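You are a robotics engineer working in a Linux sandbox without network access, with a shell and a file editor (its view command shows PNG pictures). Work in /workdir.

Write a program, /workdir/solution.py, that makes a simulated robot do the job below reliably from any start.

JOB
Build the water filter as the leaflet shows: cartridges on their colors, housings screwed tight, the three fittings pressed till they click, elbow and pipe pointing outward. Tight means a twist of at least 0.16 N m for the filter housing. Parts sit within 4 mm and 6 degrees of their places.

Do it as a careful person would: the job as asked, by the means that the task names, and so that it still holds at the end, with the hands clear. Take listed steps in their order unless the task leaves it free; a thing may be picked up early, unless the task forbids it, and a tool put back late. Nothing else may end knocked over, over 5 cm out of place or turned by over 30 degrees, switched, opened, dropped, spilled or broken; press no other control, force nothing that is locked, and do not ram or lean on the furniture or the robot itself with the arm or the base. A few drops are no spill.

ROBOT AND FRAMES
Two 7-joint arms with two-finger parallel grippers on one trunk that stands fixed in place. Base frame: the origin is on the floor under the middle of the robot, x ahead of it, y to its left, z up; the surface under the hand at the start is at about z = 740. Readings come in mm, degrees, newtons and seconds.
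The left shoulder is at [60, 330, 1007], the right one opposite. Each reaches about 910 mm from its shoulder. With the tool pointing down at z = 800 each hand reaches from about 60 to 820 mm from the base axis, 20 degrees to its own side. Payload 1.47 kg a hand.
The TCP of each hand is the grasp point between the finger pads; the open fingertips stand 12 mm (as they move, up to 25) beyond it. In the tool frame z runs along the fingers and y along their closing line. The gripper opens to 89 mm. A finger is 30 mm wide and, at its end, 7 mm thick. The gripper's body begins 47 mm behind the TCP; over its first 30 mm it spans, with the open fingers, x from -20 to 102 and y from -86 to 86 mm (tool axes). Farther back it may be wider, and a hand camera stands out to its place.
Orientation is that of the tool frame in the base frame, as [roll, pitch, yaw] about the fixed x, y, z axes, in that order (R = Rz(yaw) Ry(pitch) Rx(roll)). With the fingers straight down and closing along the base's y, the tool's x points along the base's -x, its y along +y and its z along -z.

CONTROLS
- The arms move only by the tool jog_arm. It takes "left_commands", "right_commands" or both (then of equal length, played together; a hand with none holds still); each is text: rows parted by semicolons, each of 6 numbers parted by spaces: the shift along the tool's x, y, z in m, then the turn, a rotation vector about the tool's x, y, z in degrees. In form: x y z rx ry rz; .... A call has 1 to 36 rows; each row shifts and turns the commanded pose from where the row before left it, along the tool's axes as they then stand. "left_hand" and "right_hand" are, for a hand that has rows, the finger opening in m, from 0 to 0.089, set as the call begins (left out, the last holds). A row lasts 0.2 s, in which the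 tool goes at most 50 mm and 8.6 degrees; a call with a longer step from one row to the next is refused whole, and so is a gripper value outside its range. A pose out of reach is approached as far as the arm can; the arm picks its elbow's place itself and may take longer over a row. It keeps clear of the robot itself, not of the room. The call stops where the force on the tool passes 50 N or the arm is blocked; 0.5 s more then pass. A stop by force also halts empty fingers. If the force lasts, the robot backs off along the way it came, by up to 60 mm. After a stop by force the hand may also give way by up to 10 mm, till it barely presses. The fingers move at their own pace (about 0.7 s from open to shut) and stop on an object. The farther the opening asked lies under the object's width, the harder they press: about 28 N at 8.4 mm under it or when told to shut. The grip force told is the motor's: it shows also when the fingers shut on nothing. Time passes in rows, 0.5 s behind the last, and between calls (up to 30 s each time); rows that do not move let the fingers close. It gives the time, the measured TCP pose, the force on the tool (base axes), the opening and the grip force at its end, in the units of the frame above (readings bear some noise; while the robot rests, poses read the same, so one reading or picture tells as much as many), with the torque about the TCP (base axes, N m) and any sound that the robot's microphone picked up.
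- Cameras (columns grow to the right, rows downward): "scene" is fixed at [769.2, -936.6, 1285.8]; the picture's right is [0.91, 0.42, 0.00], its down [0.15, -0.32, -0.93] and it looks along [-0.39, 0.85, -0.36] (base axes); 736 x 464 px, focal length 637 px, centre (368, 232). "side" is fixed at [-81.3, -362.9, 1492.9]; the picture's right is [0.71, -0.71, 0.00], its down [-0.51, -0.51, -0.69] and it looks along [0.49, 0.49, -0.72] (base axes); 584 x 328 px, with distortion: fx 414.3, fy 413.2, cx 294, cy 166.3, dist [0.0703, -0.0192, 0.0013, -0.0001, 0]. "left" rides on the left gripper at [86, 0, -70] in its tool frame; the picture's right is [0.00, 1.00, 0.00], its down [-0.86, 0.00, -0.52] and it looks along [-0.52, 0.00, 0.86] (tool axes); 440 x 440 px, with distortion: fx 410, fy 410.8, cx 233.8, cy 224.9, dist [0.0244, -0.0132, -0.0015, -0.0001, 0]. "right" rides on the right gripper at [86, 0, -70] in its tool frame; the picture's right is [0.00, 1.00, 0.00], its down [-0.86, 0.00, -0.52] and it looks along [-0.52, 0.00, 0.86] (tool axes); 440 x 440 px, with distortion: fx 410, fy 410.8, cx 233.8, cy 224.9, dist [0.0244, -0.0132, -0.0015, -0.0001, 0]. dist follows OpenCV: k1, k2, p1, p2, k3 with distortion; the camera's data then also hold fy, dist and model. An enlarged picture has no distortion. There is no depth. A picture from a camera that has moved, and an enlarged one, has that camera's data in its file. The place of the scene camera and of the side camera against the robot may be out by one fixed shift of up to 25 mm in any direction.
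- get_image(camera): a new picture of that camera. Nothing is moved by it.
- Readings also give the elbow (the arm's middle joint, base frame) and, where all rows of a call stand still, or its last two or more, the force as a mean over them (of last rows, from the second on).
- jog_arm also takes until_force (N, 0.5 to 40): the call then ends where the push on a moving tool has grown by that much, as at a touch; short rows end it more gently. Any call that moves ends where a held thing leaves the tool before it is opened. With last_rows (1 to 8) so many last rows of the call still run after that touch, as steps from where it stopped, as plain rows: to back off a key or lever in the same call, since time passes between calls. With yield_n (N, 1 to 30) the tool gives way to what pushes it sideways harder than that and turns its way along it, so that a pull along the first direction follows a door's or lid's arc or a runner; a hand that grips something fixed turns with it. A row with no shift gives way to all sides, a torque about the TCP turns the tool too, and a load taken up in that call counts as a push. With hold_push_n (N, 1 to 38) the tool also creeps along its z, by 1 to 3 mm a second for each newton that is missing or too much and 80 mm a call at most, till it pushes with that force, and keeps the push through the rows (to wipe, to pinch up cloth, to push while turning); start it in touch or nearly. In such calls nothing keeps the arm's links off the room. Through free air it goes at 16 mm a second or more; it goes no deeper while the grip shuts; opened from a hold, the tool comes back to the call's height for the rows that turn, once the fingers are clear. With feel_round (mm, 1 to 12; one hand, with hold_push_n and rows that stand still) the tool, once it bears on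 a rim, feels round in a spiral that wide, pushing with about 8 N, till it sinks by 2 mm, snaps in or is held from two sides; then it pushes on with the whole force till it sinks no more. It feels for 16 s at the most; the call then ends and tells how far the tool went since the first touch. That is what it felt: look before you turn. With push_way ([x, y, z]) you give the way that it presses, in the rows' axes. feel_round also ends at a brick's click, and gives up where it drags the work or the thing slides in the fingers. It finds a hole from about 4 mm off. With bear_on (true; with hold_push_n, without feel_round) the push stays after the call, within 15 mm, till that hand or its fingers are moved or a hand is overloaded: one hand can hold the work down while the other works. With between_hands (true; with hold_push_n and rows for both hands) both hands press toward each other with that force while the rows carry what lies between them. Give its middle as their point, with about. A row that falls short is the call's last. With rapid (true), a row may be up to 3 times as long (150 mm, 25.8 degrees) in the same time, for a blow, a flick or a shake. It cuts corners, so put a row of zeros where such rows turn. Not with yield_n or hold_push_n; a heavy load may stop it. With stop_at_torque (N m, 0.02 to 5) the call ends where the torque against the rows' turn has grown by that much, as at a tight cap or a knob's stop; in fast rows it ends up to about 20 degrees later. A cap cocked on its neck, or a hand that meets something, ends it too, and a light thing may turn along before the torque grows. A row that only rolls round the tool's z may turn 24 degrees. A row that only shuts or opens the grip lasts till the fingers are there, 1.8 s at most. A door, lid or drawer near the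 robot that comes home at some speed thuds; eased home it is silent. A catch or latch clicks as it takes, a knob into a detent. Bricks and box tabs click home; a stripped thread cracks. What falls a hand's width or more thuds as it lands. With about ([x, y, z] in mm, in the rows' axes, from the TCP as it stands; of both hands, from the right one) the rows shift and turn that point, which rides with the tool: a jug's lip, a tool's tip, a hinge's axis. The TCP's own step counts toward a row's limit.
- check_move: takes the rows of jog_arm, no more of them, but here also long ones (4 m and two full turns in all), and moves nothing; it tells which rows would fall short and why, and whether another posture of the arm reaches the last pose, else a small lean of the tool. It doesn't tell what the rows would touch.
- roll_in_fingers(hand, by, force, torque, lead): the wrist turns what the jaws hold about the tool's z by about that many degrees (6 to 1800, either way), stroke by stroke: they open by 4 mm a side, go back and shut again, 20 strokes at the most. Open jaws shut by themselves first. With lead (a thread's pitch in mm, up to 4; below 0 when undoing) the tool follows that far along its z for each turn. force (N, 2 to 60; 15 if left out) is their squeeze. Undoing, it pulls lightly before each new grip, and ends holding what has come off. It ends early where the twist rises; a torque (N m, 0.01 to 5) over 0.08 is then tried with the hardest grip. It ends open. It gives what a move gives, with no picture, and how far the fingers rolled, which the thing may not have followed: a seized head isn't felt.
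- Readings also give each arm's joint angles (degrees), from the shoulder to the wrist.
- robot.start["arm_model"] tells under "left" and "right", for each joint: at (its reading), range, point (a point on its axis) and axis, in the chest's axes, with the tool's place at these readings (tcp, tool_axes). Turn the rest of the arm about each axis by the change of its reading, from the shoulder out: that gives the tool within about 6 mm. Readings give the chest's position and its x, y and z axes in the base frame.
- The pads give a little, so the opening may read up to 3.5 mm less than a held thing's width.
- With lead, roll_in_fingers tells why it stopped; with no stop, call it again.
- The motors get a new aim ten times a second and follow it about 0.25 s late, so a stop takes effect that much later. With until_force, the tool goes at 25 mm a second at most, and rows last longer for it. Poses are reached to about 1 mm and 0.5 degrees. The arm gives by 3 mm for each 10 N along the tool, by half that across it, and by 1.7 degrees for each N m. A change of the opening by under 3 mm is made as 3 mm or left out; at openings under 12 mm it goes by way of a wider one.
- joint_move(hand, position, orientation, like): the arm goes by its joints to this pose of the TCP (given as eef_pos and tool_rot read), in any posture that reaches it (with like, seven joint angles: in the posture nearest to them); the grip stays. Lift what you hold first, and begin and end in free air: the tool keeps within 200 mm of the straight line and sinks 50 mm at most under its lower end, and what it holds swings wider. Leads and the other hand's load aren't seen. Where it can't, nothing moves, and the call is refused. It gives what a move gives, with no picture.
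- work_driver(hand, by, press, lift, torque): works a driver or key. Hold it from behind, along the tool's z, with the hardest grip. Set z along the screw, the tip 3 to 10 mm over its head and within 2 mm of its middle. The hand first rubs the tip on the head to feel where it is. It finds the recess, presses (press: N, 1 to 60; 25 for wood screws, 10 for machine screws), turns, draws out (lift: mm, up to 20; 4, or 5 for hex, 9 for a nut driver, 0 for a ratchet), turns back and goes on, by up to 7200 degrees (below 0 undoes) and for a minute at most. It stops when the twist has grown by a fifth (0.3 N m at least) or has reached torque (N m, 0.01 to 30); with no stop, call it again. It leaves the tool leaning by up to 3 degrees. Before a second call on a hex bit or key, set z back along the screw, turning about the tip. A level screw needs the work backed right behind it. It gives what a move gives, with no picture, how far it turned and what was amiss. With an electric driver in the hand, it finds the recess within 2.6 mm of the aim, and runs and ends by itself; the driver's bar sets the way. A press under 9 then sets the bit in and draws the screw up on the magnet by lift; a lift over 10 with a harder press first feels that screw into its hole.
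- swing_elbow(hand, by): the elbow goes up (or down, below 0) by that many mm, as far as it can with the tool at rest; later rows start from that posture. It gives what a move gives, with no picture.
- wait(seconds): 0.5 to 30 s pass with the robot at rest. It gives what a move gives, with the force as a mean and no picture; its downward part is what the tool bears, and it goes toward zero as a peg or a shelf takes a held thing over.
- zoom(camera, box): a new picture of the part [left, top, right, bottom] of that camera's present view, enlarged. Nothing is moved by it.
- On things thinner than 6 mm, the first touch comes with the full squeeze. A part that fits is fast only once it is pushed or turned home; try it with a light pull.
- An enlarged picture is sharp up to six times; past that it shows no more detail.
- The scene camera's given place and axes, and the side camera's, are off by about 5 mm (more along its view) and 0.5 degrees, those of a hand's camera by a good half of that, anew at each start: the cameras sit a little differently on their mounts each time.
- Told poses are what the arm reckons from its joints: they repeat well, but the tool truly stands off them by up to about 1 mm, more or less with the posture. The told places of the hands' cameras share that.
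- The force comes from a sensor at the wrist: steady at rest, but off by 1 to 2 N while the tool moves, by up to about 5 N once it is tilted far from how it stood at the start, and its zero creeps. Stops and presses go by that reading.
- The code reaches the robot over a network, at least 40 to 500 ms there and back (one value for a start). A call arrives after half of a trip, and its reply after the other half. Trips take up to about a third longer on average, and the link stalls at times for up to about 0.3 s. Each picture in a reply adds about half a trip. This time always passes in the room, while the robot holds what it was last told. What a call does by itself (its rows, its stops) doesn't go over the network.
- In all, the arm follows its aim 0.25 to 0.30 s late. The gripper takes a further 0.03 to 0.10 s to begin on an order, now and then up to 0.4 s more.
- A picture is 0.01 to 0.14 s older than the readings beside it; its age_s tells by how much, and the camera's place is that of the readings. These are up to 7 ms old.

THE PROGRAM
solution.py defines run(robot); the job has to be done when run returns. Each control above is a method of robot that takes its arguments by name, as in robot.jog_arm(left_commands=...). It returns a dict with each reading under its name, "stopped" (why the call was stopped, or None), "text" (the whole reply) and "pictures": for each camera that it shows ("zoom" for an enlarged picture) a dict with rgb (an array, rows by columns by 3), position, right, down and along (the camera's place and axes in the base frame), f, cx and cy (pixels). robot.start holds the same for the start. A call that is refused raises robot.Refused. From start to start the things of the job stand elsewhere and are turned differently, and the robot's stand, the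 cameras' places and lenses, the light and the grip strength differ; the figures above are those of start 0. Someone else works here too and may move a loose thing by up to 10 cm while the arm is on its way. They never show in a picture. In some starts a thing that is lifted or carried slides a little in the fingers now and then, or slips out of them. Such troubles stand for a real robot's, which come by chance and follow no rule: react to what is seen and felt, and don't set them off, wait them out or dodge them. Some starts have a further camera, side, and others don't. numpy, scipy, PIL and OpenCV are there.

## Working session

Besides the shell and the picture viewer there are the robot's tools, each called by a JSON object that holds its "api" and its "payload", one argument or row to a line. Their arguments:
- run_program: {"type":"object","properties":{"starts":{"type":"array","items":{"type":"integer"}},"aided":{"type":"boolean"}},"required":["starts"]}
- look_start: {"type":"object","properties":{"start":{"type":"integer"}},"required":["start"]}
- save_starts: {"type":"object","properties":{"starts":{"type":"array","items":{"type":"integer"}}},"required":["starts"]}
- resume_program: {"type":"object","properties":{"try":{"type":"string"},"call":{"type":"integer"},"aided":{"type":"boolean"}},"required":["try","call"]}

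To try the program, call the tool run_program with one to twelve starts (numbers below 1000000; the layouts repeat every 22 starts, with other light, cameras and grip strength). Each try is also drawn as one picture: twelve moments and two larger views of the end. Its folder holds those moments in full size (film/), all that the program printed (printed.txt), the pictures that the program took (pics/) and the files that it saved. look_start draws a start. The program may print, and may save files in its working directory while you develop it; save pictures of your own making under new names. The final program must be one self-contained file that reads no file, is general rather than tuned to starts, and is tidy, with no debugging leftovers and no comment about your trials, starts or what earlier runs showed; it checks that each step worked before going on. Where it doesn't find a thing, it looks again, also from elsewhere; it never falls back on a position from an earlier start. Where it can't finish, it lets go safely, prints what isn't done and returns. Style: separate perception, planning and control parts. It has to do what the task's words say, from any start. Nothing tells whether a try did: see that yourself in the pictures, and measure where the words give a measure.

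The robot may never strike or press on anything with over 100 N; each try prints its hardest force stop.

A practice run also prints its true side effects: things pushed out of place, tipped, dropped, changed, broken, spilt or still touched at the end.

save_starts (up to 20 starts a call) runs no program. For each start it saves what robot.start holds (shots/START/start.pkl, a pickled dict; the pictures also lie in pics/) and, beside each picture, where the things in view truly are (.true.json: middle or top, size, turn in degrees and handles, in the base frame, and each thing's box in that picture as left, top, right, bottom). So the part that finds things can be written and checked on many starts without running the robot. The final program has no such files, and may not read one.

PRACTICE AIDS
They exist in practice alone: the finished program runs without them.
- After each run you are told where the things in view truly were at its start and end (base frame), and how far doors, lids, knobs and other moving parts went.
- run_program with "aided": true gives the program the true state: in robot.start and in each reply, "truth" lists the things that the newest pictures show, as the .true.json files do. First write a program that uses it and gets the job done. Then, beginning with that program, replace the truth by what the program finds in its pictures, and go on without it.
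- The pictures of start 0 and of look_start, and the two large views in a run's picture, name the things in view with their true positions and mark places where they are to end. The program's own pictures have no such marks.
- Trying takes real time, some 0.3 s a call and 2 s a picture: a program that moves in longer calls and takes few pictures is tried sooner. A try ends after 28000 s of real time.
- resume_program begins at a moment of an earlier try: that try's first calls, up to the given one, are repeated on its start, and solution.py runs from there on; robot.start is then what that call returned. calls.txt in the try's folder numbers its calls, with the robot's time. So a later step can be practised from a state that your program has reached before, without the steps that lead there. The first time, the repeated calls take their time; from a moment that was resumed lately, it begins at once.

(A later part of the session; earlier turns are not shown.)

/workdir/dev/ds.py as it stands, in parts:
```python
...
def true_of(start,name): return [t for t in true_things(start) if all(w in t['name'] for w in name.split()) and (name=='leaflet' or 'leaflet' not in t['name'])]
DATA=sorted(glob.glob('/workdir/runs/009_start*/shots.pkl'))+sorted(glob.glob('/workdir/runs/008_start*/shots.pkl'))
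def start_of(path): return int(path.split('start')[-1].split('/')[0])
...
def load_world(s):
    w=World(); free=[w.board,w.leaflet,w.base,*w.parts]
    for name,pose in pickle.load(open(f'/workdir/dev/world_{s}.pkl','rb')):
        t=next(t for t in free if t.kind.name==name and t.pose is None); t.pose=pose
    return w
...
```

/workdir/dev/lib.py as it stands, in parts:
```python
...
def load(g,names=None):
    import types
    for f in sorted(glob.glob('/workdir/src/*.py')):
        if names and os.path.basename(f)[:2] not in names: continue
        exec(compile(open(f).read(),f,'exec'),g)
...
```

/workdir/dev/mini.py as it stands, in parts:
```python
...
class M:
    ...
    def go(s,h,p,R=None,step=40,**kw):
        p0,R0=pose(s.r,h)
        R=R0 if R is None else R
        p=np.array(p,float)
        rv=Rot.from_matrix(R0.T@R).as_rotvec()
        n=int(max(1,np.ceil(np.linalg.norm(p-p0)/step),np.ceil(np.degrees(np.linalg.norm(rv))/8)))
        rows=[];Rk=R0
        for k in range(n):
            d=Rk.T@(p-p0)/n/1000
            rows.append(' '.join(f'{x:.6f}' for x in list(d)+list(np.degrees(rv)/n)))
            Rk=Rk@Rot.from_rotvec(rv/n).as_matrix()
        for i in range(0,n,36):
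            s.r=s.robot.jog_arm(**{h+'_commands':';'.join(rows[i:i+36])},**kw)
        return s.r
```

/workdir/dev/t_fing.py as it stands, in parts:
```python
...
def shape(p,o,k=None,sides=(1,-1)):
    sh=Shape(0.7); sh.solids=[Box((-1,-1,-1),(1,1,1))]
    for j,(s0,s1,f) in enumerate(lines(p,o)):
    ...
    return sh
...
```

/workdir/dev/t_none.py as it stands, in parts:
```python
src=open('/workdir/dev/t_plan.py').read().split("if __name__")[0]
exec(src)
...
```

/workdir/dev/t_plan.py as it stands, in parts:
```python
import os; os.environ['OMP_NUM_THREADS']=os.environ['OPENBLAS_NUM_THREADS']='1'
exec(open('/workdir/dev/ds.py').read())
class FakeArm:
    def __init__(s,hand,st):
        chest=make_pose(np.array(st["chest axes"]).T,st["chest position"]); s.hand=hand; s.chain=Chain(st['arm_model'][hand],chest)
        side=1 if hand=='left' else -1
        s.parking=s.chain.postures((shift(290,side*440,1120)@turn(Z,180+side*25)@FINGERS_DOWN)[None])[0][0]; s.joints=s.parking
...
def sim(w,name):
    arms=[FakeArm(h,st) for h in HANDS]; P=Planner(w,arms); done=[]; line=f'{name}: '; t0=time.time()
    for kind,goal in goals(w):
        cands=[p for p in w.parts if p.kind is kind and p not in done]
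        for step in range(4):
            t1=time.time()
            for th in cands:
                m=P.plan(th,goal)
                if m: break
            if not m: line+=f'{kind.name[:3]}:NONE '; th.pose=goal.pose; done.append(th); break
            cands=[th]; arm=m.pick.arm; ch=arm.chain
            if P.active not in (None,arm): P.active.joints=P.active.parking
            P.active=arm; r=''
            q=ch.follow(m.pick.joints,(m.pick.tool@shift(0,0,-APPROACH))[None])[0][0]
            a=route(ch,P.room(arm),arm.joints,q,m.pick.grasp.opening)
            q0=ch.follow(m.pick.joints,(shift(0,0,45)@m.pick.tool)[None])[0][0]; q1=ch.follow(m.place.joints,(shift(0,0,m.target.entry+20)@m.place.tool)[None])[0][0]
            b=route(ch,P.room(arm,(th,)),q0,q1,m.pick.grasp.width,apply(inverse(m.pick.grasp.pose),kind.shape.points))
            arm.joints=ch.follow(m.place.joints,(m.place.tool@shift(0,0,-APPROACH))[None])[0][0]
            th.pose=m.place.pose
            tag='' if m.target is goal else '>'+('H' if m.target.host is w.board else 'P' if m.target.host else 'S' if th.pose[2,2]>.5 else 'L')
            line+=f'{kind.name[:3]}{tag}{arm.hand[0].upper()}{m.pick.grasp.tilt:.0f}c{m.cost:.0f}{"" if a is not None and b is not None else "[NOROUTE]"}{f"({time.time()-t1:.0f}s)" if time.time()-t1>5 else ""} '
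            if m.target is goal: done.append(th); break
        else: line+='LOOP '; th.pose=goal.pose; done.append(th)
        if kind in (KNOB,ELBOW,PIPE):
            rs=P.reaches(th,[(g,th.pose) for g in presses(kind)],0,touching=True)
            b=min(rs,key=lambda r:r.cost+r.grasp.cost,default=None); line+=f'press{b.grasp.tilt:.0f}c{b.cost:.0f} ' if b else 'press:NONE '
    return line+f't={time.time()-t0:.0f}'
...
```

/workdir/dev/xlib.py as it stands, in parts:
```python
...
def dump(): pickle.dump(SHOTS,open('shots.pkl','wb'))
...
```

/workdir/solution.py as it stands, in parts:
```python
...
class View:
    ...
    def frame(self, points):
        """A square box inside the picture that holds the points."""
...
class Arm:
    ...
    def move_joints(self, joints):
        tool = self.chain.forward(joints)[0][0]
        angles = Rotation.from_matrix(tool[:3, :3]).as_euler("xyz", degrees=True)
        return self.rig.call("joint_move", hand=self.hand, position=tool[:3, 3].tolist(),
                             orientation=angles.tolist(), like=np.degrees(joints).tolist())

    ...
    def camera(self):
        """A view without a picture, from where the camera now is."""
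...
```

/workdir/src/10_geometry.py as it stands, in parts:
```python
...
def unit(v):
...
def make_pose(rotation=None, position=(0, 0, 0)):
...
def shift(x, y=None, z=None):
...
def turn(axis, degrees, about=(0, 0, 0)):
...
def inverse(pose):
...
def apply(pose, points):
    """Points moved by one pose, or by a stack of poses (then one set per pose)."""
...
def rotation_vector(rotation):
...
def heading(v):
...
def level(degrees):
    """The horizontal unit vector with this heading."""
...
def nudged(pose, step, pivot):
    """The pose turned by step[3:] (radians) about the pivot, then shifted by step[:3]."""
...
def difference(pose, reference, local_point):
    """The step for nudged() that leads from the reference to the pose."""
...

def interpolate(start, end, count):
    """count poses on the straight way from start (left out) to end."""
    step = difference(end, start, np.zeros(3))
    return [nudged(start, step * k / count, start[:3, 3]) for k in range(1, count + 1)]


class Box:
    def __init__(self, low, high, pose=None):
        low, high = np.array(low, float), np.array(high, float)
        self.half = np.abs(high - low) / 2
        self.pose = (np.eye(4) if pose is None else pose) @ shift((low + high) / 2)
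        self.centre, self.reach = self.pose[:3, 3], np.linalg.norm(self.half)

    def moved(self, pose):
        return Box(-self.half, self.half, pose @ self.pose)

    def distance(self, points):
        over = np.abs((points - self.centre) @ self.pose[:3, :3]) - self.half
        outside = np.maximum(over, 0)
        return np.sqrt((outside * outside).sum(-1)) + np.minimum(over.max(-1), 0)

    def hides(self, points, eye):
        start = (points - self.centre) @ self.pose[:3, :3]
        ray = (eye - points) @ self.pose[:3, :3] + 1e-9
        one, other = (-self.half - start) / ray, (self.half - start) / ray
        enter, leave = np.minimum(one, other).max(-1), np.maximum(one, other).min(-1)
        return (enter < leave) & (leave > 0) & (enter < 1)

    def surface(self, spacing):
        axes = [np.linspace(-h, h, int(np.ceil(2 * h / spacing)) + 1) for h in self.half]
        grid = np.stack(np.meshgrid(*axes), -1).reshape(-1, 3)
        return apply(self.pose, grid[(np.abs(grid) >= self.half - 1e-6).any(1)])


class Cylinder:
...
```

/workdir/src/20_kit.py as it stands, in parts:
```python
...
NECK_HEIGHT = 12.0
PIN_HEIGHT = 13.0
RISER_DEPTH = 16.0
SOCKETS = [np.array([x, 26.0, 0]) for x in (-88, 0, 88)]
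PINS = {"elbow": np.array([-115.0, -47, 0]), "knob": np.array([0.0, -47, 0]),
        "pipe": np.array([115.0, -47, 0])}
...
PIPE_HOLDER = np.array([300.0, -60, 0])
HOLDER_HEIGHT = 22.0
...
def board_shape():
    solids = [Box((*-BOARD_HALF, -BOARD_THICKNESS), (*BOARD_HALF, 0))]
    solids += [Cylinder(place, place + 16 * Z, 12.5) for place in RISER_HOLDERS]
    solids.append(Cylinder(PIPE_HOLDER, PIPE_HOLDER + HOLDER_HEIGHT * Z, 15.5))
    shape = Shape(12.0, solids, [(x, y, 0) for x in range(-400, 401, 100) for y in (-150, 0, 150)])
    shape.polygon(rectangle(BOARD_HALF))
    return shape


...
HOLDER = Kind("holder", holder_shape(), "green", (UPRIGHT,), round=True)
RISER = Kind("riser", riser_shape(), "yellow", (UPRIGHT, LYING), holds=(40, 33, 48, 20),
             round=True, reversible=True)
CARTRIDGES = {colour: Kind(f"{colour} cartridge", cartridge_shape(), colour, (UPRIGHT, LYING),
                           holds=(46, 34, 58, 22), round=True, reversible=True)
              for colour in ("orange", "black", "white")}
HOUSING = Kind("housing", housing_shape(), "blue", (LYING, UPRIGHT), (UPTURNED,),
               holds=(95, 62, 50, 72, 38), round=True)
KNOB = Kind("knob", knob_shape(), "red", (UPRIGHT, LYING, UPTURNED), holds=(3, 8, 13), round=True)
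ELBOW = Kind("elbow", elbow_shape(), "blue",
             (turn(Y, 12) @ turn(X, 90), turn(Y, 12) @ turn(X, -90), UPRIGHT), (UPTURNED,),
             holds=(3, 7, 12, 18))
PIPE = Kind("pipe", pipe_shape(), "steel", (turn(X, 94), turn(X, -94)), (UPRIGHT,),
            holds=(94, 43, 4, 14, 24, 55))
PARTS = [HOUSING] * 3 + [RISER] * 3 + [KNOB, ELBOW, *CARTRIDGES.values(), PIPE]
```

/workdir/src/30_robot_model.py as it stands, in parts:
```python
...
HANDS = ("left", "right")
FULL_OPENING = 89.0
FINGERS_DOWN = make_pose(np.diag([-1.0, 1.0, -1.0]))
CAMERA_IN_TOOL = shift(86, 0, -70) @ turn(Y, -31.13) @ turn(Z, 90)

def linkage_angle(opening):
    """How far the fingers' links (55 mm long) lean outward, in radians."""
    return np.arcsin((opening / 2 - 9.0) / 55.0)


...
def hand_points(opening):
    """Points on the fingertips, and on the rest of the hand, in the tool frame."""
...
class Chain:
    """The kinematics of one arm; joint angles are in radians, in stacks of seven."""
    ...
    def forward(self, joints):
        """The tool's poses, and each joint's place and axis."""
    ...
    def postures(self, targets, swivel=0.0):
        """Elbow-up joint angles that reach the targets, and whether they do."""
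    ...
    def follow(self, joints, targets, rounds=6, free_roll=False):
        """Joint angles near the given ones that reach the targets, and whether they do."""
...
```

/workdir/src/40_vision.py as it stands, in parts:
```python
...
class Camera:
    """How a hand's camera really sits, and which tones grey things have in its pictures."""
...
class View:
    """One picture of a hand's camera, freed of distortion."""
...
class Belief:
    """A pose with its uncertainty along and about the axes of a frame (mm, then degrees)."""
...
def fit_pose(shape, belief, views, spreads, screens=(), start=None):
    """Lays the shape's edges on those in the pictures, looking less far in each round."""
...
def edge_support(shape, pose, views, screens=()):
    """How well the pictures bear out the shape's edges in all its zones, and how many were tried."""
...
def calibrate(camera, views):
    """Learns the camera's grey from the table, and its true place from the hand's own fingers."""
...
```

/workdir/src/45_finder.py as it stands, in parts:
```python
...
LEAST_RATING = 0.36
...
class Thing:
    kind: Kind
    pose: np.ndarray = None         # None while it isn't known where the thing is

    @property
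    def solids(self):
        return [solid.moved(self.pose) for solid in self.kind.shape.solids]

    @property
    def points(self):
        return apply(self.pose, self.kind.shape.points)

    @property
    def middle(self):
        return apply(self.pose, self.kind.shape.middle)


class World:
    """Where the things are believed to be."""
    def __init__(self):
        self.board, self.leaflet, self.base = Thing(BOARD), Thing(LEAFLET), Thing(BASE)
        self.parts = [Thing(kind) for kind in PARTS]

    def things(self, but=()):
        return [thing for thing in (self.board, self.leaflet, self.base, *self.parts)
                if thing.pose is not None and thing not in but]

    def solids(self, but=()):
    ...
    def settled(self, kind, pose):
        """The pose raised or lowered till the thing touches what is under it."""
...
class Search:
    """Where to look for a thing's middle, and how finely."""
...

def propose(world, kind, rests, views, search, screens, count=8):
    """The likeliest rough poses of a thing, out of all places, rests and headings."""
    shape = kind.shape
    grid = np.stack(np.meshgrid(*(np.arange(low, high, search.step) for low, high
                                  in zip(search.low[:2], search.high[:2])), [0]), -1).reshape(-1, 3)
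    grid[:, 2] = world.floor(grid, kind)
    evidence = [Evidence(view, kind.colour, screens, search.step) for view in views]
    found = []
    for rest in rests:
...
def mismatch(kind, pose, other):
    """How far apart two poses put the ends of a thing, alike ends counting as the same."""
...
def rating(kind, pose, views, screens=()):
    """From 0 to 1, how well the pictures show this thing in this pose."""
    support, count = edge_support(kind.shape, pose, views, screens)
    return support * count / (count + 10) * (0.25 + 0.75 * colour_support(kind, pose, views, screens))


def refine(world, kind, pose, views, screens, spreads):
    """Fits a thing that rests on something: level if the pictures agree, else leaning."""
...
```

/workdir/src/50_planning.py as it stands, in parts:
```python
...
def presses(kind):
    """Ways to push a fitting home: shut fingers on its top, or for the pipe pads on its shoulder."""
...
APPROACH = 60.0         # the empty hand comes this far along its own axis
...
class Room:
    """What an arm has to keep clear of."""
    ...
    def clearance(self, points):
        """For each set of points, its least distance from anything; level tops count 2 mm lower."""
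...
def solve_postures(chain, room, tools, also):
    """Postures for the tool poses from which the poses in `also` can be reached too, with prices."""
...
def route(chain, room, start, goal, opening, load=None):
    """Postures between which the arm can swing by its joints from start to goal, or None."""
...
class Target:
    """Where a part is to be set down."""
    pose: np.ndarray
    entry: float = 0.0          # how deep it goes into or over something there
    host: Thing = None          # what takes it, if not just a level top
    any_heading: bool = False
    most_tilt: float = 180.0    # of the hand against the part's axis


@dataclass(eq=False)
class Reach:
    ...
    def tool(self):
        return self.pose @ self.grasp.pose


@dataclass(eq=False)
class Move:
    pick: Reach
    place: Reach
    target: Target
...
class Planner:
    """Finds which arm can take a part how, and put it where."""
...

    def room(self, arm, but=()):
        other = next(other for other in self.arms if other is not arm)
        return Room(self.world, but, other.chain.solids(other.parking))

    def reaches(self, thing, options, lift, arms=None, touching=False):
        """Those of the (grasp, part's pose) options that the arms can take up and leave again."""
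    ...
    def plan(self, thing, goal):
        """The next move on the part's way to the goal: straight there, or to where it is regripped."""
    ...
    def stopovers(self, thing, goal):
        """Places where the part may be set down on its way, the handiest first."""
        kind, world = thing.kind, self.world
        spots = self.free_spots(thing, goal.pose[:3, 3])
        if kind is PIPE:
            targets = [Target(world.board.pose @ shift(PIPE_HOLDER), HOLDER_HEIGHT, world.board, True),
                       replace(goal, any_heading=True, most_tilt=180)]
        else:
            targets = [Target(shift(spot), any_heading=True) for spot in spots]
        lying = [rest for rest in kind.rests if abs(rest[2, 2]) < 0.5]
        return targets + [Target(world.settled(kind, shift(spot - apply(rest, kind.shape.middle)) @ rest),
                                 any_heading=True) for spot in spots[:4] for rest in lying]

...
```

```bash
cd /workdir && cat > src/60_control.py <<'EOF'

# =============================================================================
# Control: the arms
# =============================================================================

class Setback(Exception):
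    """Something went wrong that a fresh look and another try may mend."""


class Rig:
    """The link to the robot, with its newest readings and the sounds heard so far."""

    def __init__(self, robot):
        self.robot, self.reading, self.sounds = robot, dict(robot.start), []
        chest = make_pose(np.array(self.reading["chest axes"]).T, self.reading["chest position"])
        self.arms = [Arm(self, hand, Chain(self.reading["arm_model"][hand], chest)) for hand in HANDS]

    def call(self, control, **arguments):
        try:
            reply = getattr(self.robot, control)(**arguments)
        except self.robot.Refused as refusal:
            raise Setback(f"{control} was refused: {refusal}") from refusal
        self.reading.update(reply)
        self.sounds += [str(reply["heard"])] if reply.get("heard") else []
        return reply


class Arm:
    """One arm with its gripper and its camera; all poses are given in the base frame."""

    def __init__(self, rig, hand, chain):
        self.rig, self.hand, self.chain, self.camera = rig, hand, chain, Camera()
        side = np.sign(chain.shoulder[1])
        aside = shift(chain.shoulder + (230, side * 110, 115)) @ turn(Z, 180 + side * 25) @ FINGERS_DOWN
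        self.parking = chain.postures(aside[None])[0][0]

    def _read(self, name):
        return np.array(self.rig.reading[f"{self.hand}_{name}"], float)

    @property
    def pose(self):
        rotation = Rotation.from_euler("xyz", self._read("tool_rot"), degrees=True)
        return make_pose(rotation.as_matrix(), self._read("eef_pos"))

    @property
    def joints(self):
        return np.radians(self._read("joint angles"))

    @property
    def opening(self):
        return float(np.clip(self._read("opening"), 0, FULL_OPENING))

    @property
    def force(self):
        return self._read("contact_force")

    @property
    def torque(self):
        return self._read("torque")

    def jog(self, poses, opening=None, **options):
        """Plays one row for each pose; tells why that was stopped, if it was."""
        rows = []
        for before, after in itertools.pairwise([self.pose, *poses]):
            step = inverse(before) @ after
            numbers = np.r_[step[:3, 3] / 1000, np.degrees(rotation_vector(step[:3, :3]))]
            rows.append(" ".join(f"{number:.6f}" for number in numbers))
        if opening is not None:
            options[f"{self.hand}_hand"] = opening / 1000
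        for first in range(0, len(rows), 36):
            options[f"{self.hand}_commands"] = ";".join(rows[first:first + 36])
            stopped = self.rig.call("jog_arm", **options)["stopped"]
            if stopped:
                return stopped
        return None

    def move(self, target, stride=20.0, **options):
        """Goes straight to the target, by at most `stride` mm a row."""
        return self.jog(straight(self.pose, target, stride), **options)

    def feel(self, target, force, slow=10.0):
        """Goes toward the target till it meets this force, gently over the last `slow` mm."""
        way = np.linalg.norm(target[:3, 3] - self.pose[:3, 3])
        near = shift(min(slow, way) * unit(self.pose[:3, 3] - target[:3, 3])) @ target
        return self.jog(straight(self.pose, near, 5.0) + straight(near, target, 1.7), until_force=force)

    def swing(self, joints):
        tool = self.chain.forward(joints)[0][0]
        angles = Rotation.from_matrix(tool[:3, :3]).as_euler("xyz", degrees=True)
        return self.rig.call("joint_move", hand=self.hand, position=tool[:3, 3].tolist(),
                             orientation=angles.tolist(), like=np.degrees(joints).tolist())["stopped"]

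    def set_opening(self, opening):
        self.jog([self.pose], opening)

    def rest(self):
        self.rig.call("wait", seconds=0.5)

    def look(self, points=None):
        """A picture from the resting hand, enlarged to frame the points if they are given."""
        self.rest()
        if points is not None:
            lens = self.rig.robot.start["pictures"][self.hand]
            local, size = apply(inverse(self.pose @ CAMERA_IN_TOOL), points), min(lens["rgb"].shape[:2])
            pixels = local[:, :2] / np.maximum(local[:, 2:], 1) * lens["f"] + (lens["cx"], lens["cy"])
            half = int(max(0.55 * np.ptp(pixels, axis=0).max() + 10, size / 8))
            if half < 0.4 * size:
                middle = np.clip((pixels.min(0) + pixels.max(0)) / 2, half, size - half).astype(int)
                reply = self.rig.call("zoom", camera=self.hand, box=np.r_[middle - half, middle + half].tolist())
                return View(reply["pictures"]["zoom"], self.camera, self.pose, self.opening)
        reply = self.rig.call("get_image", camera=self.hand)
        return View(reply["pictures"][self.hand], self.camera, self.pose, self.opening)


class Motion:
    """Takes one hand at a time over the table, while the other waits at the side."""

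    def __init__(self, planner):
        self.planner = planner

    def travel(self, arm, joints, opening=None, load=None):
        """Swings the arm to a posture, with the part `load` in its hand or to end at an opening."""
        for other in self.planner.arms:
            if other is not arm:
                self.park(other)
        self.planner.active = arm
        self._swing(arm, joints, opening, load)

    def park(self, arm):
        if np.abs(arm.joints - arm.parking).max() > 0.15:
            self._swing(arm, arm.parking)

    def _swing(self, arm, joints, opening=None, load=None):
        room = self.planner.room(arm, (load,), parked=False)
        if opening is not None and opening < arm.opening - 3:
            if room.clearance(apply(arm.pose, hand_points(round(opening))[0])[None])[0] > 3:
                arm.set_opening(opening)
        points = None if load is None else apply(inverse(arm.pose), load.points)
        stops = route(arm.chain, room, arm.joints, joints, arm.opening, points)
        if stops is None:
            raise Setback(f"the {arm.hand} arm has no free way")
        for stop in stops:
            before = arm.pose
            stopped = arm.swing(stop)
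            if load is not None:
                load.pose = arm.pose @ inverse(before) @ load.pose
            if stopped:
                raise Setback(f"the {arm.hand} arm was stopped on its way: {stopped}")
        if opening is not None and abs(opening - arm.opening) > 2:
            arm.set_opening(opening)
EOF
cat > src/65_scout.py <<'EOF'

# =============================================================================
# Control: looking around
# =============================================================================

SURVEY_HEIGHT = 1230.0
SURVEY_SPOTS = {"right": [(340, -30), (620, -30), (620, -260), (340, -260)],
                "left": [(340, 430), (620, 430), (620, 200), (340, 200)]}


class Scout:
    """Takes the hands' cameras to where they are needed, and keeps the world up to date."""

    def __init__(self, world, planner, motion):
        self.world, self.planner, self.motion = world, planner, motion

    def survey(self, offset=(0, 0, 0)):
        """Pictures of the whole table from above."""
        views = []
        for arm in self.planner.arms[::-1]:
            for spot in SURVEY_SPOTS[arm.hand]:
                tool = camera_tool(np.add((*spot, SURVEY_HEIGHT), offset), -Z, -X)
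                joints, costs = solve_postures(arm.chain, self.planner.room(arm), tool[None], ())
                if costs[0] < np.inf:
                    self.motion.travel(arm, joints[0], FULL_OPENING)
                    views.append(arm.look())
        return views

    def look_at(self, point, reach, slant=0.0, azimuths=(0,), frame=None):
        """A picture of the point from that far, from the handiest of these directions."""
        found = self.planner.lookout(point, reach, slant, azimuths)
        if found is None:
            return []
        arm, joints = found
        self.motion.travel(arm, joints, FULL_OPENING)
        return [arm.look(frame)]

    def take_stock(self):
        """Finds everything on the table."""
        views = self.survey()
        for arm in self.planner.arms:
            calibrate(arm.camera, [view for view in views if view.camera is arm.camera])
        for thing in (self.world.board, self.world.leaflet, self.world.base, *self.world.parts):
            score, pose = detect(self.world, thing, views, search_area(self.world, thing))
            if score >= LEAST_RATING:
                self.world.put(thing, pose)

    def confirm(self, thing, view):
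        """Refits a thing to a close picture; a setback if that doesn't show it there."""
        score, pose = track(self.world, thing, [view])
        if score < LEAST_RATING:
            thing.doubted = True
            raise Setback(f"the {thing.kind.name} isn't where it was ({score:.2f})")
        self.world.put(thing, pose)

    def find(self, thing):
        """Looks for a thing around where it was, then over the whole table."""
        if thing.pose is not None:
            middle = thing.middle
            views = self.look_at(middle, 400)
            views += self.look_at(middle, 380, 25, range(0, 360, 45))
            if self._detect(thing, views, search_area(self.world, thing, middle, 150)):
                return
        for offset in ((0, 0, 0), (-60, 70, -60), (50, -70, -40)):
            if self._detect(thing, self.survey(offset), search_area(self.world, thing)):
                return
        thing.pose = None
        raise Setback(f"the {thing.kind.name} can't be found")

    def _detect(self, thing, views, search):
        score, pose = detect(self.world, thing, views, search)
        if score >= LEAST_RATING:
            self.world.put(thing, pose)
        return score >= LEAST_RATING
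EOF
cat > src/70_skills.py <<'EOF'

# =============================================================================
# Control: handling the parts
# =============================================================================

TIGHT = 0.23            # N m, with a margin over what the job asks
PRESS_LIMIT = 44.0      # N


class Hands:
    """Picks, places, screws and presses, and checks each of these."""

    def __init__(self, world, planner, motion, scout):
        self.world, self.planner, self.motion, self.scout = world, planner, motion, scout

    def reach_for(self, thing, reach):
        """Brings the open fingers round the part; gives the tool's pose that was aimed at."""
        arm, grasp = reach.arm, reach.grasp
        self.motion.travel(arm, reach.posture(reach.tool @ shift(0, 0, -APPROACH)), grasp.opening)
        thing.pose = reach.pose
        self.scout.confirm(thing, arm.look())
        if mismatch(thing.kind, thing.pose, reach.pose) > 8:
            raise Setback(f"the {thing.kind.name} lies otherwise than planned for")
        tool = thing.pose @ grasp.pose
        arm.move(tool @ shift(0, 0, 10 - APPROACH))
        return tool

    def pick(self, thing, reach):
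        """Takes the part up; gives the grasp that came of it."""
        arm, grasp = reach.arm, reach.grasp
        tool = self.reach_for(thing, reach)
        arm.feel(tool, 5)
        if np.linalg.norm(arm.pose[:3, 3] - tool[:3, 3]) > 4:
            self.planner.failed.append((arm, tool))
            raise Setback(f"the hand met something on its way to the {thing.kind.name}")
        arm.set_opening(0)
        if not -4.5 < arm.opening - grasp.width < 3:
            self.planner.failed.append((arm, tool))
            raise Setback(f"the fingers didn't close on the {thing.kind.name} as planned")
        miss = (inverse(tool) @ arm.pose)[:3, 3] * (1, 0, 1)
        grasp = replace(grasp, pose=grasp.pose @ shift(miss))
        stopped = arm.move(shift(0, 0, 45) @ arm.pose, stride=12)
        thing.pose, thing.seat = arm.pose @ inverse(grasp.pose), None
        if stopped or arm.opening < grasp.width - 6:
            raise Setback(f"the {thing.kind.name} didn't come up: {stopped}")
        return grasp

    def place(self, thing, grasp, reach, target):
        """Sets the held part down at the target, and keeps hold of it."""
        arm, host = reach.arm, target.host
        self.motion.travel(arm, reach.posture(shift(0, 0, target.entry + 20) @ reach.tool), load=thing)
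        seat = inverse(host.pose) @ reach.pose if host else reach.pose
        for attempt in range(3):
            view = arm.look()
            thing.pose = fit_held(thing.kind, arm.pose @ inverse(grasp.pose), view)
            grasp = replace(grasp, pose=inverse(thing.pose) @ arm.pose)
            if host:
                self.scout.confirm(host, view)
            pose = host.pose @ seat if host else seat
            if thing.kind.round or target.any_heading and pose[2, 2] > 0.5:
                pose = pose @ turn(Z, heading((inverse(pose) @ thing.pose)[:3, 0]))
            tool = pose @ grasp.pose
            height = arm.pose[2, 3] - tool[2, 3]
            arm.move(shift(0, 0, min(height, target.entry + 12)) @ tool)
            arm.feel(shift(0, 0, -4) @ tool, 6, slow=min(target.entry, 25) + 10)
            missing = arm.pose[2, 3] - tool[2, 3]
            if missing > target.slack and attempt:
                arm.jog([arm.pose] * 2, hold_push_n=12, feel_round=4, push_way=(-arm.pose[2, :3]).tolist())
                missing = arm.pose[2, 3] - tool[2, 3]
            thing.pose = arm.pose @ inverse(grasp.pose)
            if missing <= target.slack:
                return grasp
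            arm.move(shift(0, 0, 6) @ arm.pose)
        raise Setback(f"the {thing.kind.name} doesn't go in")

    def let_go(self, arm, grasp):
        arm.set_opening(grasp.opening)
        arm.move(arm.pose @ shift(0, 0, -APPROACH), stride=10)

    def carry(self, thing, move):
        """Brings the part to the move's target and lets go of it."""
        arm = move.pick.arm
        grasp = self.place(thing, self.pick(thing, move.pick), move.place, move.target)
        if move.target.host is self.world.base:
            thing.seat = inverse(self.world.base.pose) @ move.target.pose
            if thing.kind is HOUSING:
                self.screw(thing, arm, grasp)
        else:
            thing.pose = self.world.settled(thing.kind, thing.pose)
        self.let_go(arm, grasp)
        if thing.seat is not None:
            self.scout.confirm(thing, arm.look())

    def screw(self, thing, arm, grasp):
        """Turns the housing down its thread, stroke by stroke, till it is tight."""
        rig = arm.rig
        for _ in range(3):
            reply = rig.call("roll_in_fingers", hand=arm.hand, by=360, force=30, torque=TIGHT, lead=3)
            print(reply["text"][-420:])
            if reply["stopped"]:
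                break

    def press(self, thing):
        """Pushes a fitting down its pin till it clicks."""
        options = [(grasp, thing.pose) for grasp in presses(thing.kind)]
        reach = min(self.planner.reaches(thing, options, 0, touching=True),
                    key=lambda reach: reach.cost + reach.grasp.cost, default=None)
        if reach is None:
            raise Setback(f"no hand gets at the {thing.kind.name} to press it")
        arm, grasp, rig = reach.arm, reach.grasp, reach.arm.rig
        tool = self.reach_for(thing, reach)
        if grasp.width:
            arm.feel(shift(0, 0, 3) @ tool, 5)
            arm.set_opening(0)
        arm.rest()
        idle, heard = arm.force[2], len(rig.sounds)
        if not grasp.width:
            arm.feel(shift(0, 0, 4) @ tool, 5)
        for _ in range(12):
            push = arm.force[2] - idle
            if "snap" in rig.sounds[heard:] or push > PRESS_LIMIT - 3:
                break
            arm.move(shift(0, 0, -min(3, (PRESS_LIMIT - push) / 4)) @ arm.pose, stride=1)
        arm.move(shift(0, 0, 3 + max(arm.force[2] - idle, 0) / 3.3 * (not grasp.width)) @ arm.pose, stride=3)
        self.let_go(arm, grasp)
        self.scout.confirm(thing, arm.look())
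        if "snap" not in rig.sounds[heard:]:
            raise Setback(f"the {thing.kind.name} didn't click")
EOF
cat > src/80_job.py <<'EOF'

# =============================================================================
# The job
# =============================================================================

@dataclass(eq=False)
class Step:
    """One part of the leaflet's list, with its place on the base."""
    kind: Kind
    seat: np.ndarray
    entry: float
    slack: float
    most_tilt: float = 180.0
    part: Thing = None


def leaflet_steps(colours):
    """Risers, cartridges on their colours, housings, and then the three fittings."""
    steps = [Step(RISER, shift(socket - RISER_DEPTH * Z), RISER_DEPTH + NECK_HEIGHT, 4) for socket in SOCKETS]
    steps += [Step(CARTRIDGES[colour], shift(socket), RISER.length - RISER_DEPTH, 4)
              for socket, colour in zip(SOCKETS, colours)]
    steps += [Step(HOUSING, shift(socket + 6 * Z), 75, 8, 10) for socket in SOCKETS]
    return steps + [Step(kind, shift(PINS[kind.name]) @ turn(Z, angle), PIN_HEIGHT, 5)
                    for kind, angle in ((KNOB, 0), (ELBOW, 180), (PIPE, 0))]


class Job:
    def __init__(self, robot):
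        self.rig, self.world = Rig(robot), World()
        self.planner = Planner(self.world, self.rig.arms)
        self.motion = Motion(self.planner)
        self.scout = Scout(self.world, self.planner, self.motion)
        self.hands = Hands(self.world, self.planner, self.motion, self.scout)

    def build(self):
        self.scout.take_stock()
        for step in leaflet_steps(("white", "black", "orange")):
            for _ in range(6):
                try:
                    if self.advance(step):
                        break
                except Setback as setback:
                    print(setback)
                    self.recover(step)
            else:
                print(f"Not done: the {step.kind.name}.")
        for arm in self.rig.arms:
            self.motion.park(arm)

    def advance(self, step):
        """Does the next move of the step; tells whether the step is then done."""
        world = self.world
        for thing in (world.base, *world.parts):
            if thing.doubted or thing.pose is None and thing.kind is step.kind:
                self.scout.find(thing)
        goal = Target(world.base.pose @ step.seat, step.entry, world.base, most_tilt=step.most_tilt, slack=step.slack)
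        heard = len(self.rig.sounds)
        if step.part is None or step.part.seat is None:
            free = [part for part in world.parts if part.kind is step.kind and part.seat is None]
            free.sort(key=lambda part: (part is not step.part, np.linalg.norm(part.middle - goal.pose[:3, 3])))
            for step.part in free:
                move = self.planner.plan(step.part, goal)
                if move:
                    break
            else:
                raise Setback(f"no hand gets at the {step.kind.name}")
            self.hands.carry(step.part, move)
            if move.target is not goal:
                return False
        if step.kind.name in PINS and "snap" not in self.rig.sounds[heard:]:
            self.hands.press(step.part)
        return True

    def recover(self, step):
        arm = self.planner.active
        arm.set_opening(min(arm.opening + 14, FULL_OPENING))
        arm.move(arm.pose @ shift(0, 0, -APPROACH), stride=10)
        if step.part is not None and step.part.seat is None:
            step.part.doubted = True


def run(robot):
    Job(robot).build()
EOF
python3 - <<'EOF'
p='/workdir/src/10_geometry.py'; s=open(p).read()
old=s[s.index('def interpolate('):s.index('class Box:')]
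new='''def straight(start, end, stride):
    """Poses on the straight way from start (left out) to end, `stride` mm or 6 degrees apart."""
    step = difference(end, start, np.zeros(3))
    count = int(np.ceil(max(np.linalg.norm(step[:3]) / stride, np.degrees(np.linalg.norm(step[3:])) / 6, 1)))
    return [nudged(start, step * k / count, start[:3, 3]) for k in range(1, count + 1)]


'''
s=s.replace(old,new); open(p,'w').write(s)

p='/workdir/src/30_robot_model.py'; s=open(p).read()
s=s.replace('''def linkage_angle(''','''def camera_tool(eye, along, down):
    """The tool's pose in which its camera looks from the eye, with about this way down its picture."""
    right = unit(np.cross(down, along))
    return make_pose(np.c_[right, np.cross(along, right), along], eye) @ inverse(CAMERA_IN_TOOL)


def linkage_angle(''',1)
s=s.replace("1)\n\n\n    def solids(","1)\n\n    def solids(")
open(p,'w').write(s)

p='/workdir/src/45_finder.py'; s=open(p).read()
s=s.replace('''    pose: np.ndarray = None         # None while it isn't known where the thing is
''','''    pose: np.ndarray = None         # None while it isn't known where the thing is
    seat: np.ndarray = None         # its place in the base's frame, once it has been put there
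    doubted: bool = False           # it has to be looked for before it is handled
''')
s=s.replace('''        self.parts = [Thing(kind) for kind in PARTS]

    def things(self, but=()):
        return [thing for thing in (self.board, self.leaflet, self.base, *self.parts)
''','''        self.holder, self.parts = Thing(HOLDER), [Thing(kind) for kind in PARTS]

    def put(self, thing, pose):
        """Notes where a thing is, and so where the things are that it carries."""
        if thing is self.board:
            self.holder.pose = pose @ shift(PIPE_HOLDER)
        for part in self.parts if thing is self.base and thing.pose is not None else ():
            if part.seat is not None:
                part.pose = pose @ inverse(thing.pose) @ part.pose
        thing.pose, thing.doubted = pose, False

    def things(self, but=()):
        return [thing for thing in (self.board, self.holder, self.leaflet, self.base, *self.parts)
''')
s=s.replace('''def propose(world''','''def search_area(world, thing, middle=None, reach=None):
    """The search for a thing around a point, or else wherever it may stand."""
    if thing is world.board:
        return Search(np.array([250, -200]), np.array([750, 350]), 10, np.arange(-100, -79, 2))
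    board = world.board.pose[:3, 3]
    if thing is world.leaflet:
        return Search(board + (185, -500, 0), board + (450, 400, 0), 4, np.arange(-130, -49, 3))
    low, high = board + (-200, -560, 0), board + (400, 560, 0)
    if middle is not None:
        low, high = np.maximum(low, middle - reach), np.minimum(high, middle + reach)
    return Search(low, high, 6, np.arange(0, 360, 6)) if thing is world.base else Search(low, high)


def propose(world''',1)
s+='''

CLOSE_SPREADS = (4, 2.5, 1.5, 1.0, 0.6)


def track(world, thing, views):
    """The thing's pose near the one believed, with its rating."""
    kind, screens = thing.kind, world.solids(but=(thing, world.board))
    if thing.seat is not None:
        screens = world.solids(but=(thing, world.board, world.base))
        pose = fit_pose(kind.shape, Belief(thing.pose, (1.5, 1.5, 2, 1.5, 1.5, 10)), views,
                        CLOSE_SPREADS[1:], screens)
    elif kind in PARTS:
        pose = refine(world, kind, thing.pose, views, screens, CLOSE_SPREADS)
    else:
        pose = fit_pose(kind.shape, Belief(thing.pose, (4, 4, 0.001, 0.001, 0.001, 1)), views,
                        CLOSE_SPREADS, screens)
    return rating(kind, pose, views, screens), pose


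def fit_held(kind, pose, view):
    """Where the part in the hand is."""
    belief = Belief(pose, (1.0, 0.4, 0.4, 0.5, 3, 3), view.tool[:3, :3])
    return fit_pose(kind.shape, belief, [view], CLOSE_SPREADS[1:])
'''
open(p,'w').write(s)

p='/workdir/src/20_kit.py'; s=open(p).read()
s=s.replace("    solids.append(Cylinder(PIPE_HOLDER, PIPE_HOLDER + HOLDER_HEIGHT * Z, 15.5))\n","")
open(p,'w').write(s)

p='/workdir/src/50_planning.py'; s=open(p).read()
s=s.replace('''    most_tilt: float = 180.0    # of the hand against the part's axis
''','''    most_tilt: float = 180.0    # of the hand against the part's axis
    slack: float = 6.0          # how far short of the pose the part may come to rest
''')
s=s.replace('''        return self.pose @ self.grasp.pose

''','''        return self.pose @ self.grasp.pose

    def posture(self, tool):
        """The joint angles for a tool pose nearby."""
        return self.arm.chain.follow(self.joints, tool[None])[0][0]

''')
s=s.replace('''    def room(self, arm, but=()):
        other = next(other for other in self.arms if other is not arm)
        return Room(self.world, but, other.chain.solids(other.parking))
''','''    def room(self, arm, but=(), parked=True):
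        other = next(other for other in self.arms if other is not arm)
        return Room(self.world, but, other.chain.solids(other.parking if parked else other.joints))

    def lookout(self, point, reach, slant, azimuths):
        """The handiest arm and posture in which a camera looks at the point, or None."""
        sights = [np.sin(np.radians(slant)) * level(azimuth) + np.cos(np.radians(slant)) * Z for azimuth in azimuths]
        tools = np.array([camera_tool(point + reach * sight, -sight, level(roll))
                          for sight in sights for roll in range(0, 360, 30)])
        gaps = Room(self.world).clearance(apply(tools, np.vstack(hand_points(round(FULL_OPENING)))))
        tools, found = tools[gaps > 30], []
        for arm in self.arms if len(tools) else ():
            joints, costs = solve_postures(arm.chain, self.room(arm), tools, ())
            costs += 0.3 * np.abs(joints - arm.joints).max(1) + (arm is not self.active)
            found += [(costs.min(), arm, joints[costs.argmin()])] * bool(costs.min() < np.inf)
        return min(found, key=lambda entry: entry[0])[1:] if found else None
''')
s=s.replace("Target(world.board.pose @ shift(PIPE_HOLDER), HOLDER_HEIGHT, world.board, True)","Target(world.holder.pose, HOLDER_HEIGHT, world.holder, True)")
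open(p,'w').write(s)
p='/workdir/dev/ds.py'; s=open(p).read()
s=s.replace("t.pose is None); t.pose=pose","t.pose is None); w.put(t,pose)").replace("        t=next(t for t in free","        if name=='holder': continue\n        t=next(t for t in free")
open(p,'w').write(s)
p='/workdir/dev/t_plan.py'; s=open(p).read(); s=s.replace("m.target.host is w.board","m.target.host is w.holder"); open(p,'w').write(s)
EOF
cat > dev/debug.py <<'EOF'

# ---- development instrumentation (not part of the final program)
import pickle as _pickle, time as _time, traceback as _tb
np.set_printoptions(precision=1, suppress=True, linewidth=200)
SHOTS=[]; STATE={'job':None,'tag':'','n':0,'truth':None}
def _t(): return f"[{STATE['n']}|{STATE['job'].rig.reading.get('time_s',0):.0f}]"
def log(*a): print(_t(),*a)
_call=Rig.call
def _logged_call(self,control,**a):
    STATE['n']+=1
    r=_call(self,control,**a)
    if r.get('truth') is not None: STATE['truth']=r['truth']
    hand=a.get('hand') or ('left' if 'left_commands' in a else 'right' if 'right_commands' in a else None)
    if hand and (control!='joint_move' or r.get('stopped') or r.get('heard')):
        arm=self.arms[hand=='right']; opts={k:v for k,v in a.items() if not k.endswith('commands') and k not in('hand','push_way','position','orientation','like')}
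        ex={k:v for k,v in r.items() if not k.startswith(('left','right','chest','text','pictures','truth','time','stopped ')) and v is not None}
        log('   .',control[:4],opts,arm.pose[:3,3],'F',arm.force,'M',arm.torque.round(2).tolist(),'o',arm.opening,str(ex)[:330].replace("the force on the tool changed by as much as was asked; the commanded pose now lies on the row's line, as far along as the tool got",'TOUCH') if ex else '')
    return r
Rig.call=_logged_call
_look=Arm.look
def _logged_look(self,points=None):
    v=_look(self,points); w=STATE['job'].world
    SHOTS.append(dict(n=STATE['n'],tag=STATE['tag'],hand=self.hand,rgb=cv2.imencode('.png',v.rgb)[1],focal=v.focal,centre=v.centre,tool=v.tool,opening=v.opening,correction=self.camera.correction,grey=self.camera.grey,
        world=[(t.kind.name,t.pose,t.seat) for t in (w.board,w.holder,w.leaflet,w.base,*w.parts)],truth=STATE['truth']))
    return v
Arm.look=_logged_look
def _near(thing,pose):
    tr=[t for t in STATE['truth'] or [] if all(w in t['name'] for w in thing.kind.name.split())]
    if not tr or pose is None: return ''
    m=apply(pose,thing.kind.shape.middle); t=min(tr,key=lambda t:np.linalg.norm(m-t['centre']))
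    return f"true{t['centre']} tilt{t.get('tilt')} yaw{t.get('yaw')}"
def _step(a,b,kind):
    if a is None or b is None: return ''
    d=difference(b,a,kind.shape.middle); return f"d{d[:3]} r{np.degrees(d[3:])}"
_track=track
def track(world,thing,views):
    r,p=_track(world,thing,views); log('  track',thing.kind.name,f'{r:.2f}',apply(p,thing.kind.shape.middle),_step(thing.pose,p,thing.kind),_near(thing,p)); return r,p
_detect=detect
def detect(world,thing,views,search):
    r,p=_detect(world,thing,views,search); log('  detect',thing.kind.name,f'{r:.2f}',None if p is None else (apply(p,thing.kind.shape.middle),p[2,:3].round(2).tolist())); return r,p
_fit_held=fit_held
def fit_held(kind,pose,view,*a,**k):
    p=_fit_held(kind,pose,view,*a,**k); T=inverse(view.tool); log('  held',kind.name,f'{edge_support(kind.shape,p,[view])[0]:.2f}',apply(p,kind.shape.middle),'in tool',_step(T@pose,T@p,kind),_near(Thing(kind),p)); return p
def _wrap(cls,name,describe):
    f=getattr(cls,name)
    def g(self,*a,**k):
        old=STATE['tag']; STATE['tag']=name; log(name.upper(),describe(*a,**k))
        try: return f(self,*a,**k)
        except Setback as e:
            if not hasattr(e,'told'): log('SETBACK',e); e.told=True
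            raise
        finally: STATE['tag']=old
    setattr(cls,name,g)
def _reach(r): return f"{r.arm.hand} tilt{r.grasp.tilt:.0f} w{r.grasp.width:.0f} h{r.grasp.pose[2,3]:.0f} play{r.grasp.play} c{r.cost:.1f} at{r.tool[:3,3]} z{r.tool[:3,2].round(2).tolist()} q{np.degrees(r.joints).round().astype(int)}"
_wrap(Hands,'carry',lambda th,m:f"{th.kind.name} -> {m.target.host.kind.name if m.target.host else 'stand' if m.target.pose[2,2]>.5 else 'lie'} cost {m.cost:.1f}")
_wrap(Hands,'reach_for',lambda th,r,*a,**k:_reach(r))
_wrap(Hands,'place',lambda th,g,r,t,*a,**k:_reach(r))
for _n in ('screw','press'): _wrap(Hands,_n,lambda th,*a,**k:th.kind.name)
_wrap(Scout,'find',lambda th,*a,**k:th.kind.name)
def run(robot):
    t0=_time.time(); job=STATE['job']=Job(robot)
    try: job.build()
    except Exception: _tb.print_exc(); print(_tb.format_exc()[-1500:])
    finally:
        _pickle.dump(SHOTS,open('shots.pkl','wb')); log('END real',round(_time.time()-t0),'cpu',round(_time.process_time()),'pics',len(SHOTS))
        print('\n'*1+'.'*10)
EOF
python3 dev/lib.py dev/debug.py; cat /tmp/det.txt | cut -c1-220; cat /tmp/plan.txt | cut -c1-260
```

```text
2071 lines
44: boa 0.53/3 lea 0.53/4 ris 0.52/2 ris 0.50/2 pip 0.46/7!! null: whi 0.32[619.  58. 766.] pip 0.30[587. 519. 758.]  t=65
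45: boa 0.54/2 null:  t=67
47: null: kno 0.50[ 637. -187.  768.]  t=62
48: boa 0.43/2 lea 0.54/-1 pip 0.47/2 null:  t=60cat: /tmp/plan.txt: No such file or directory
```

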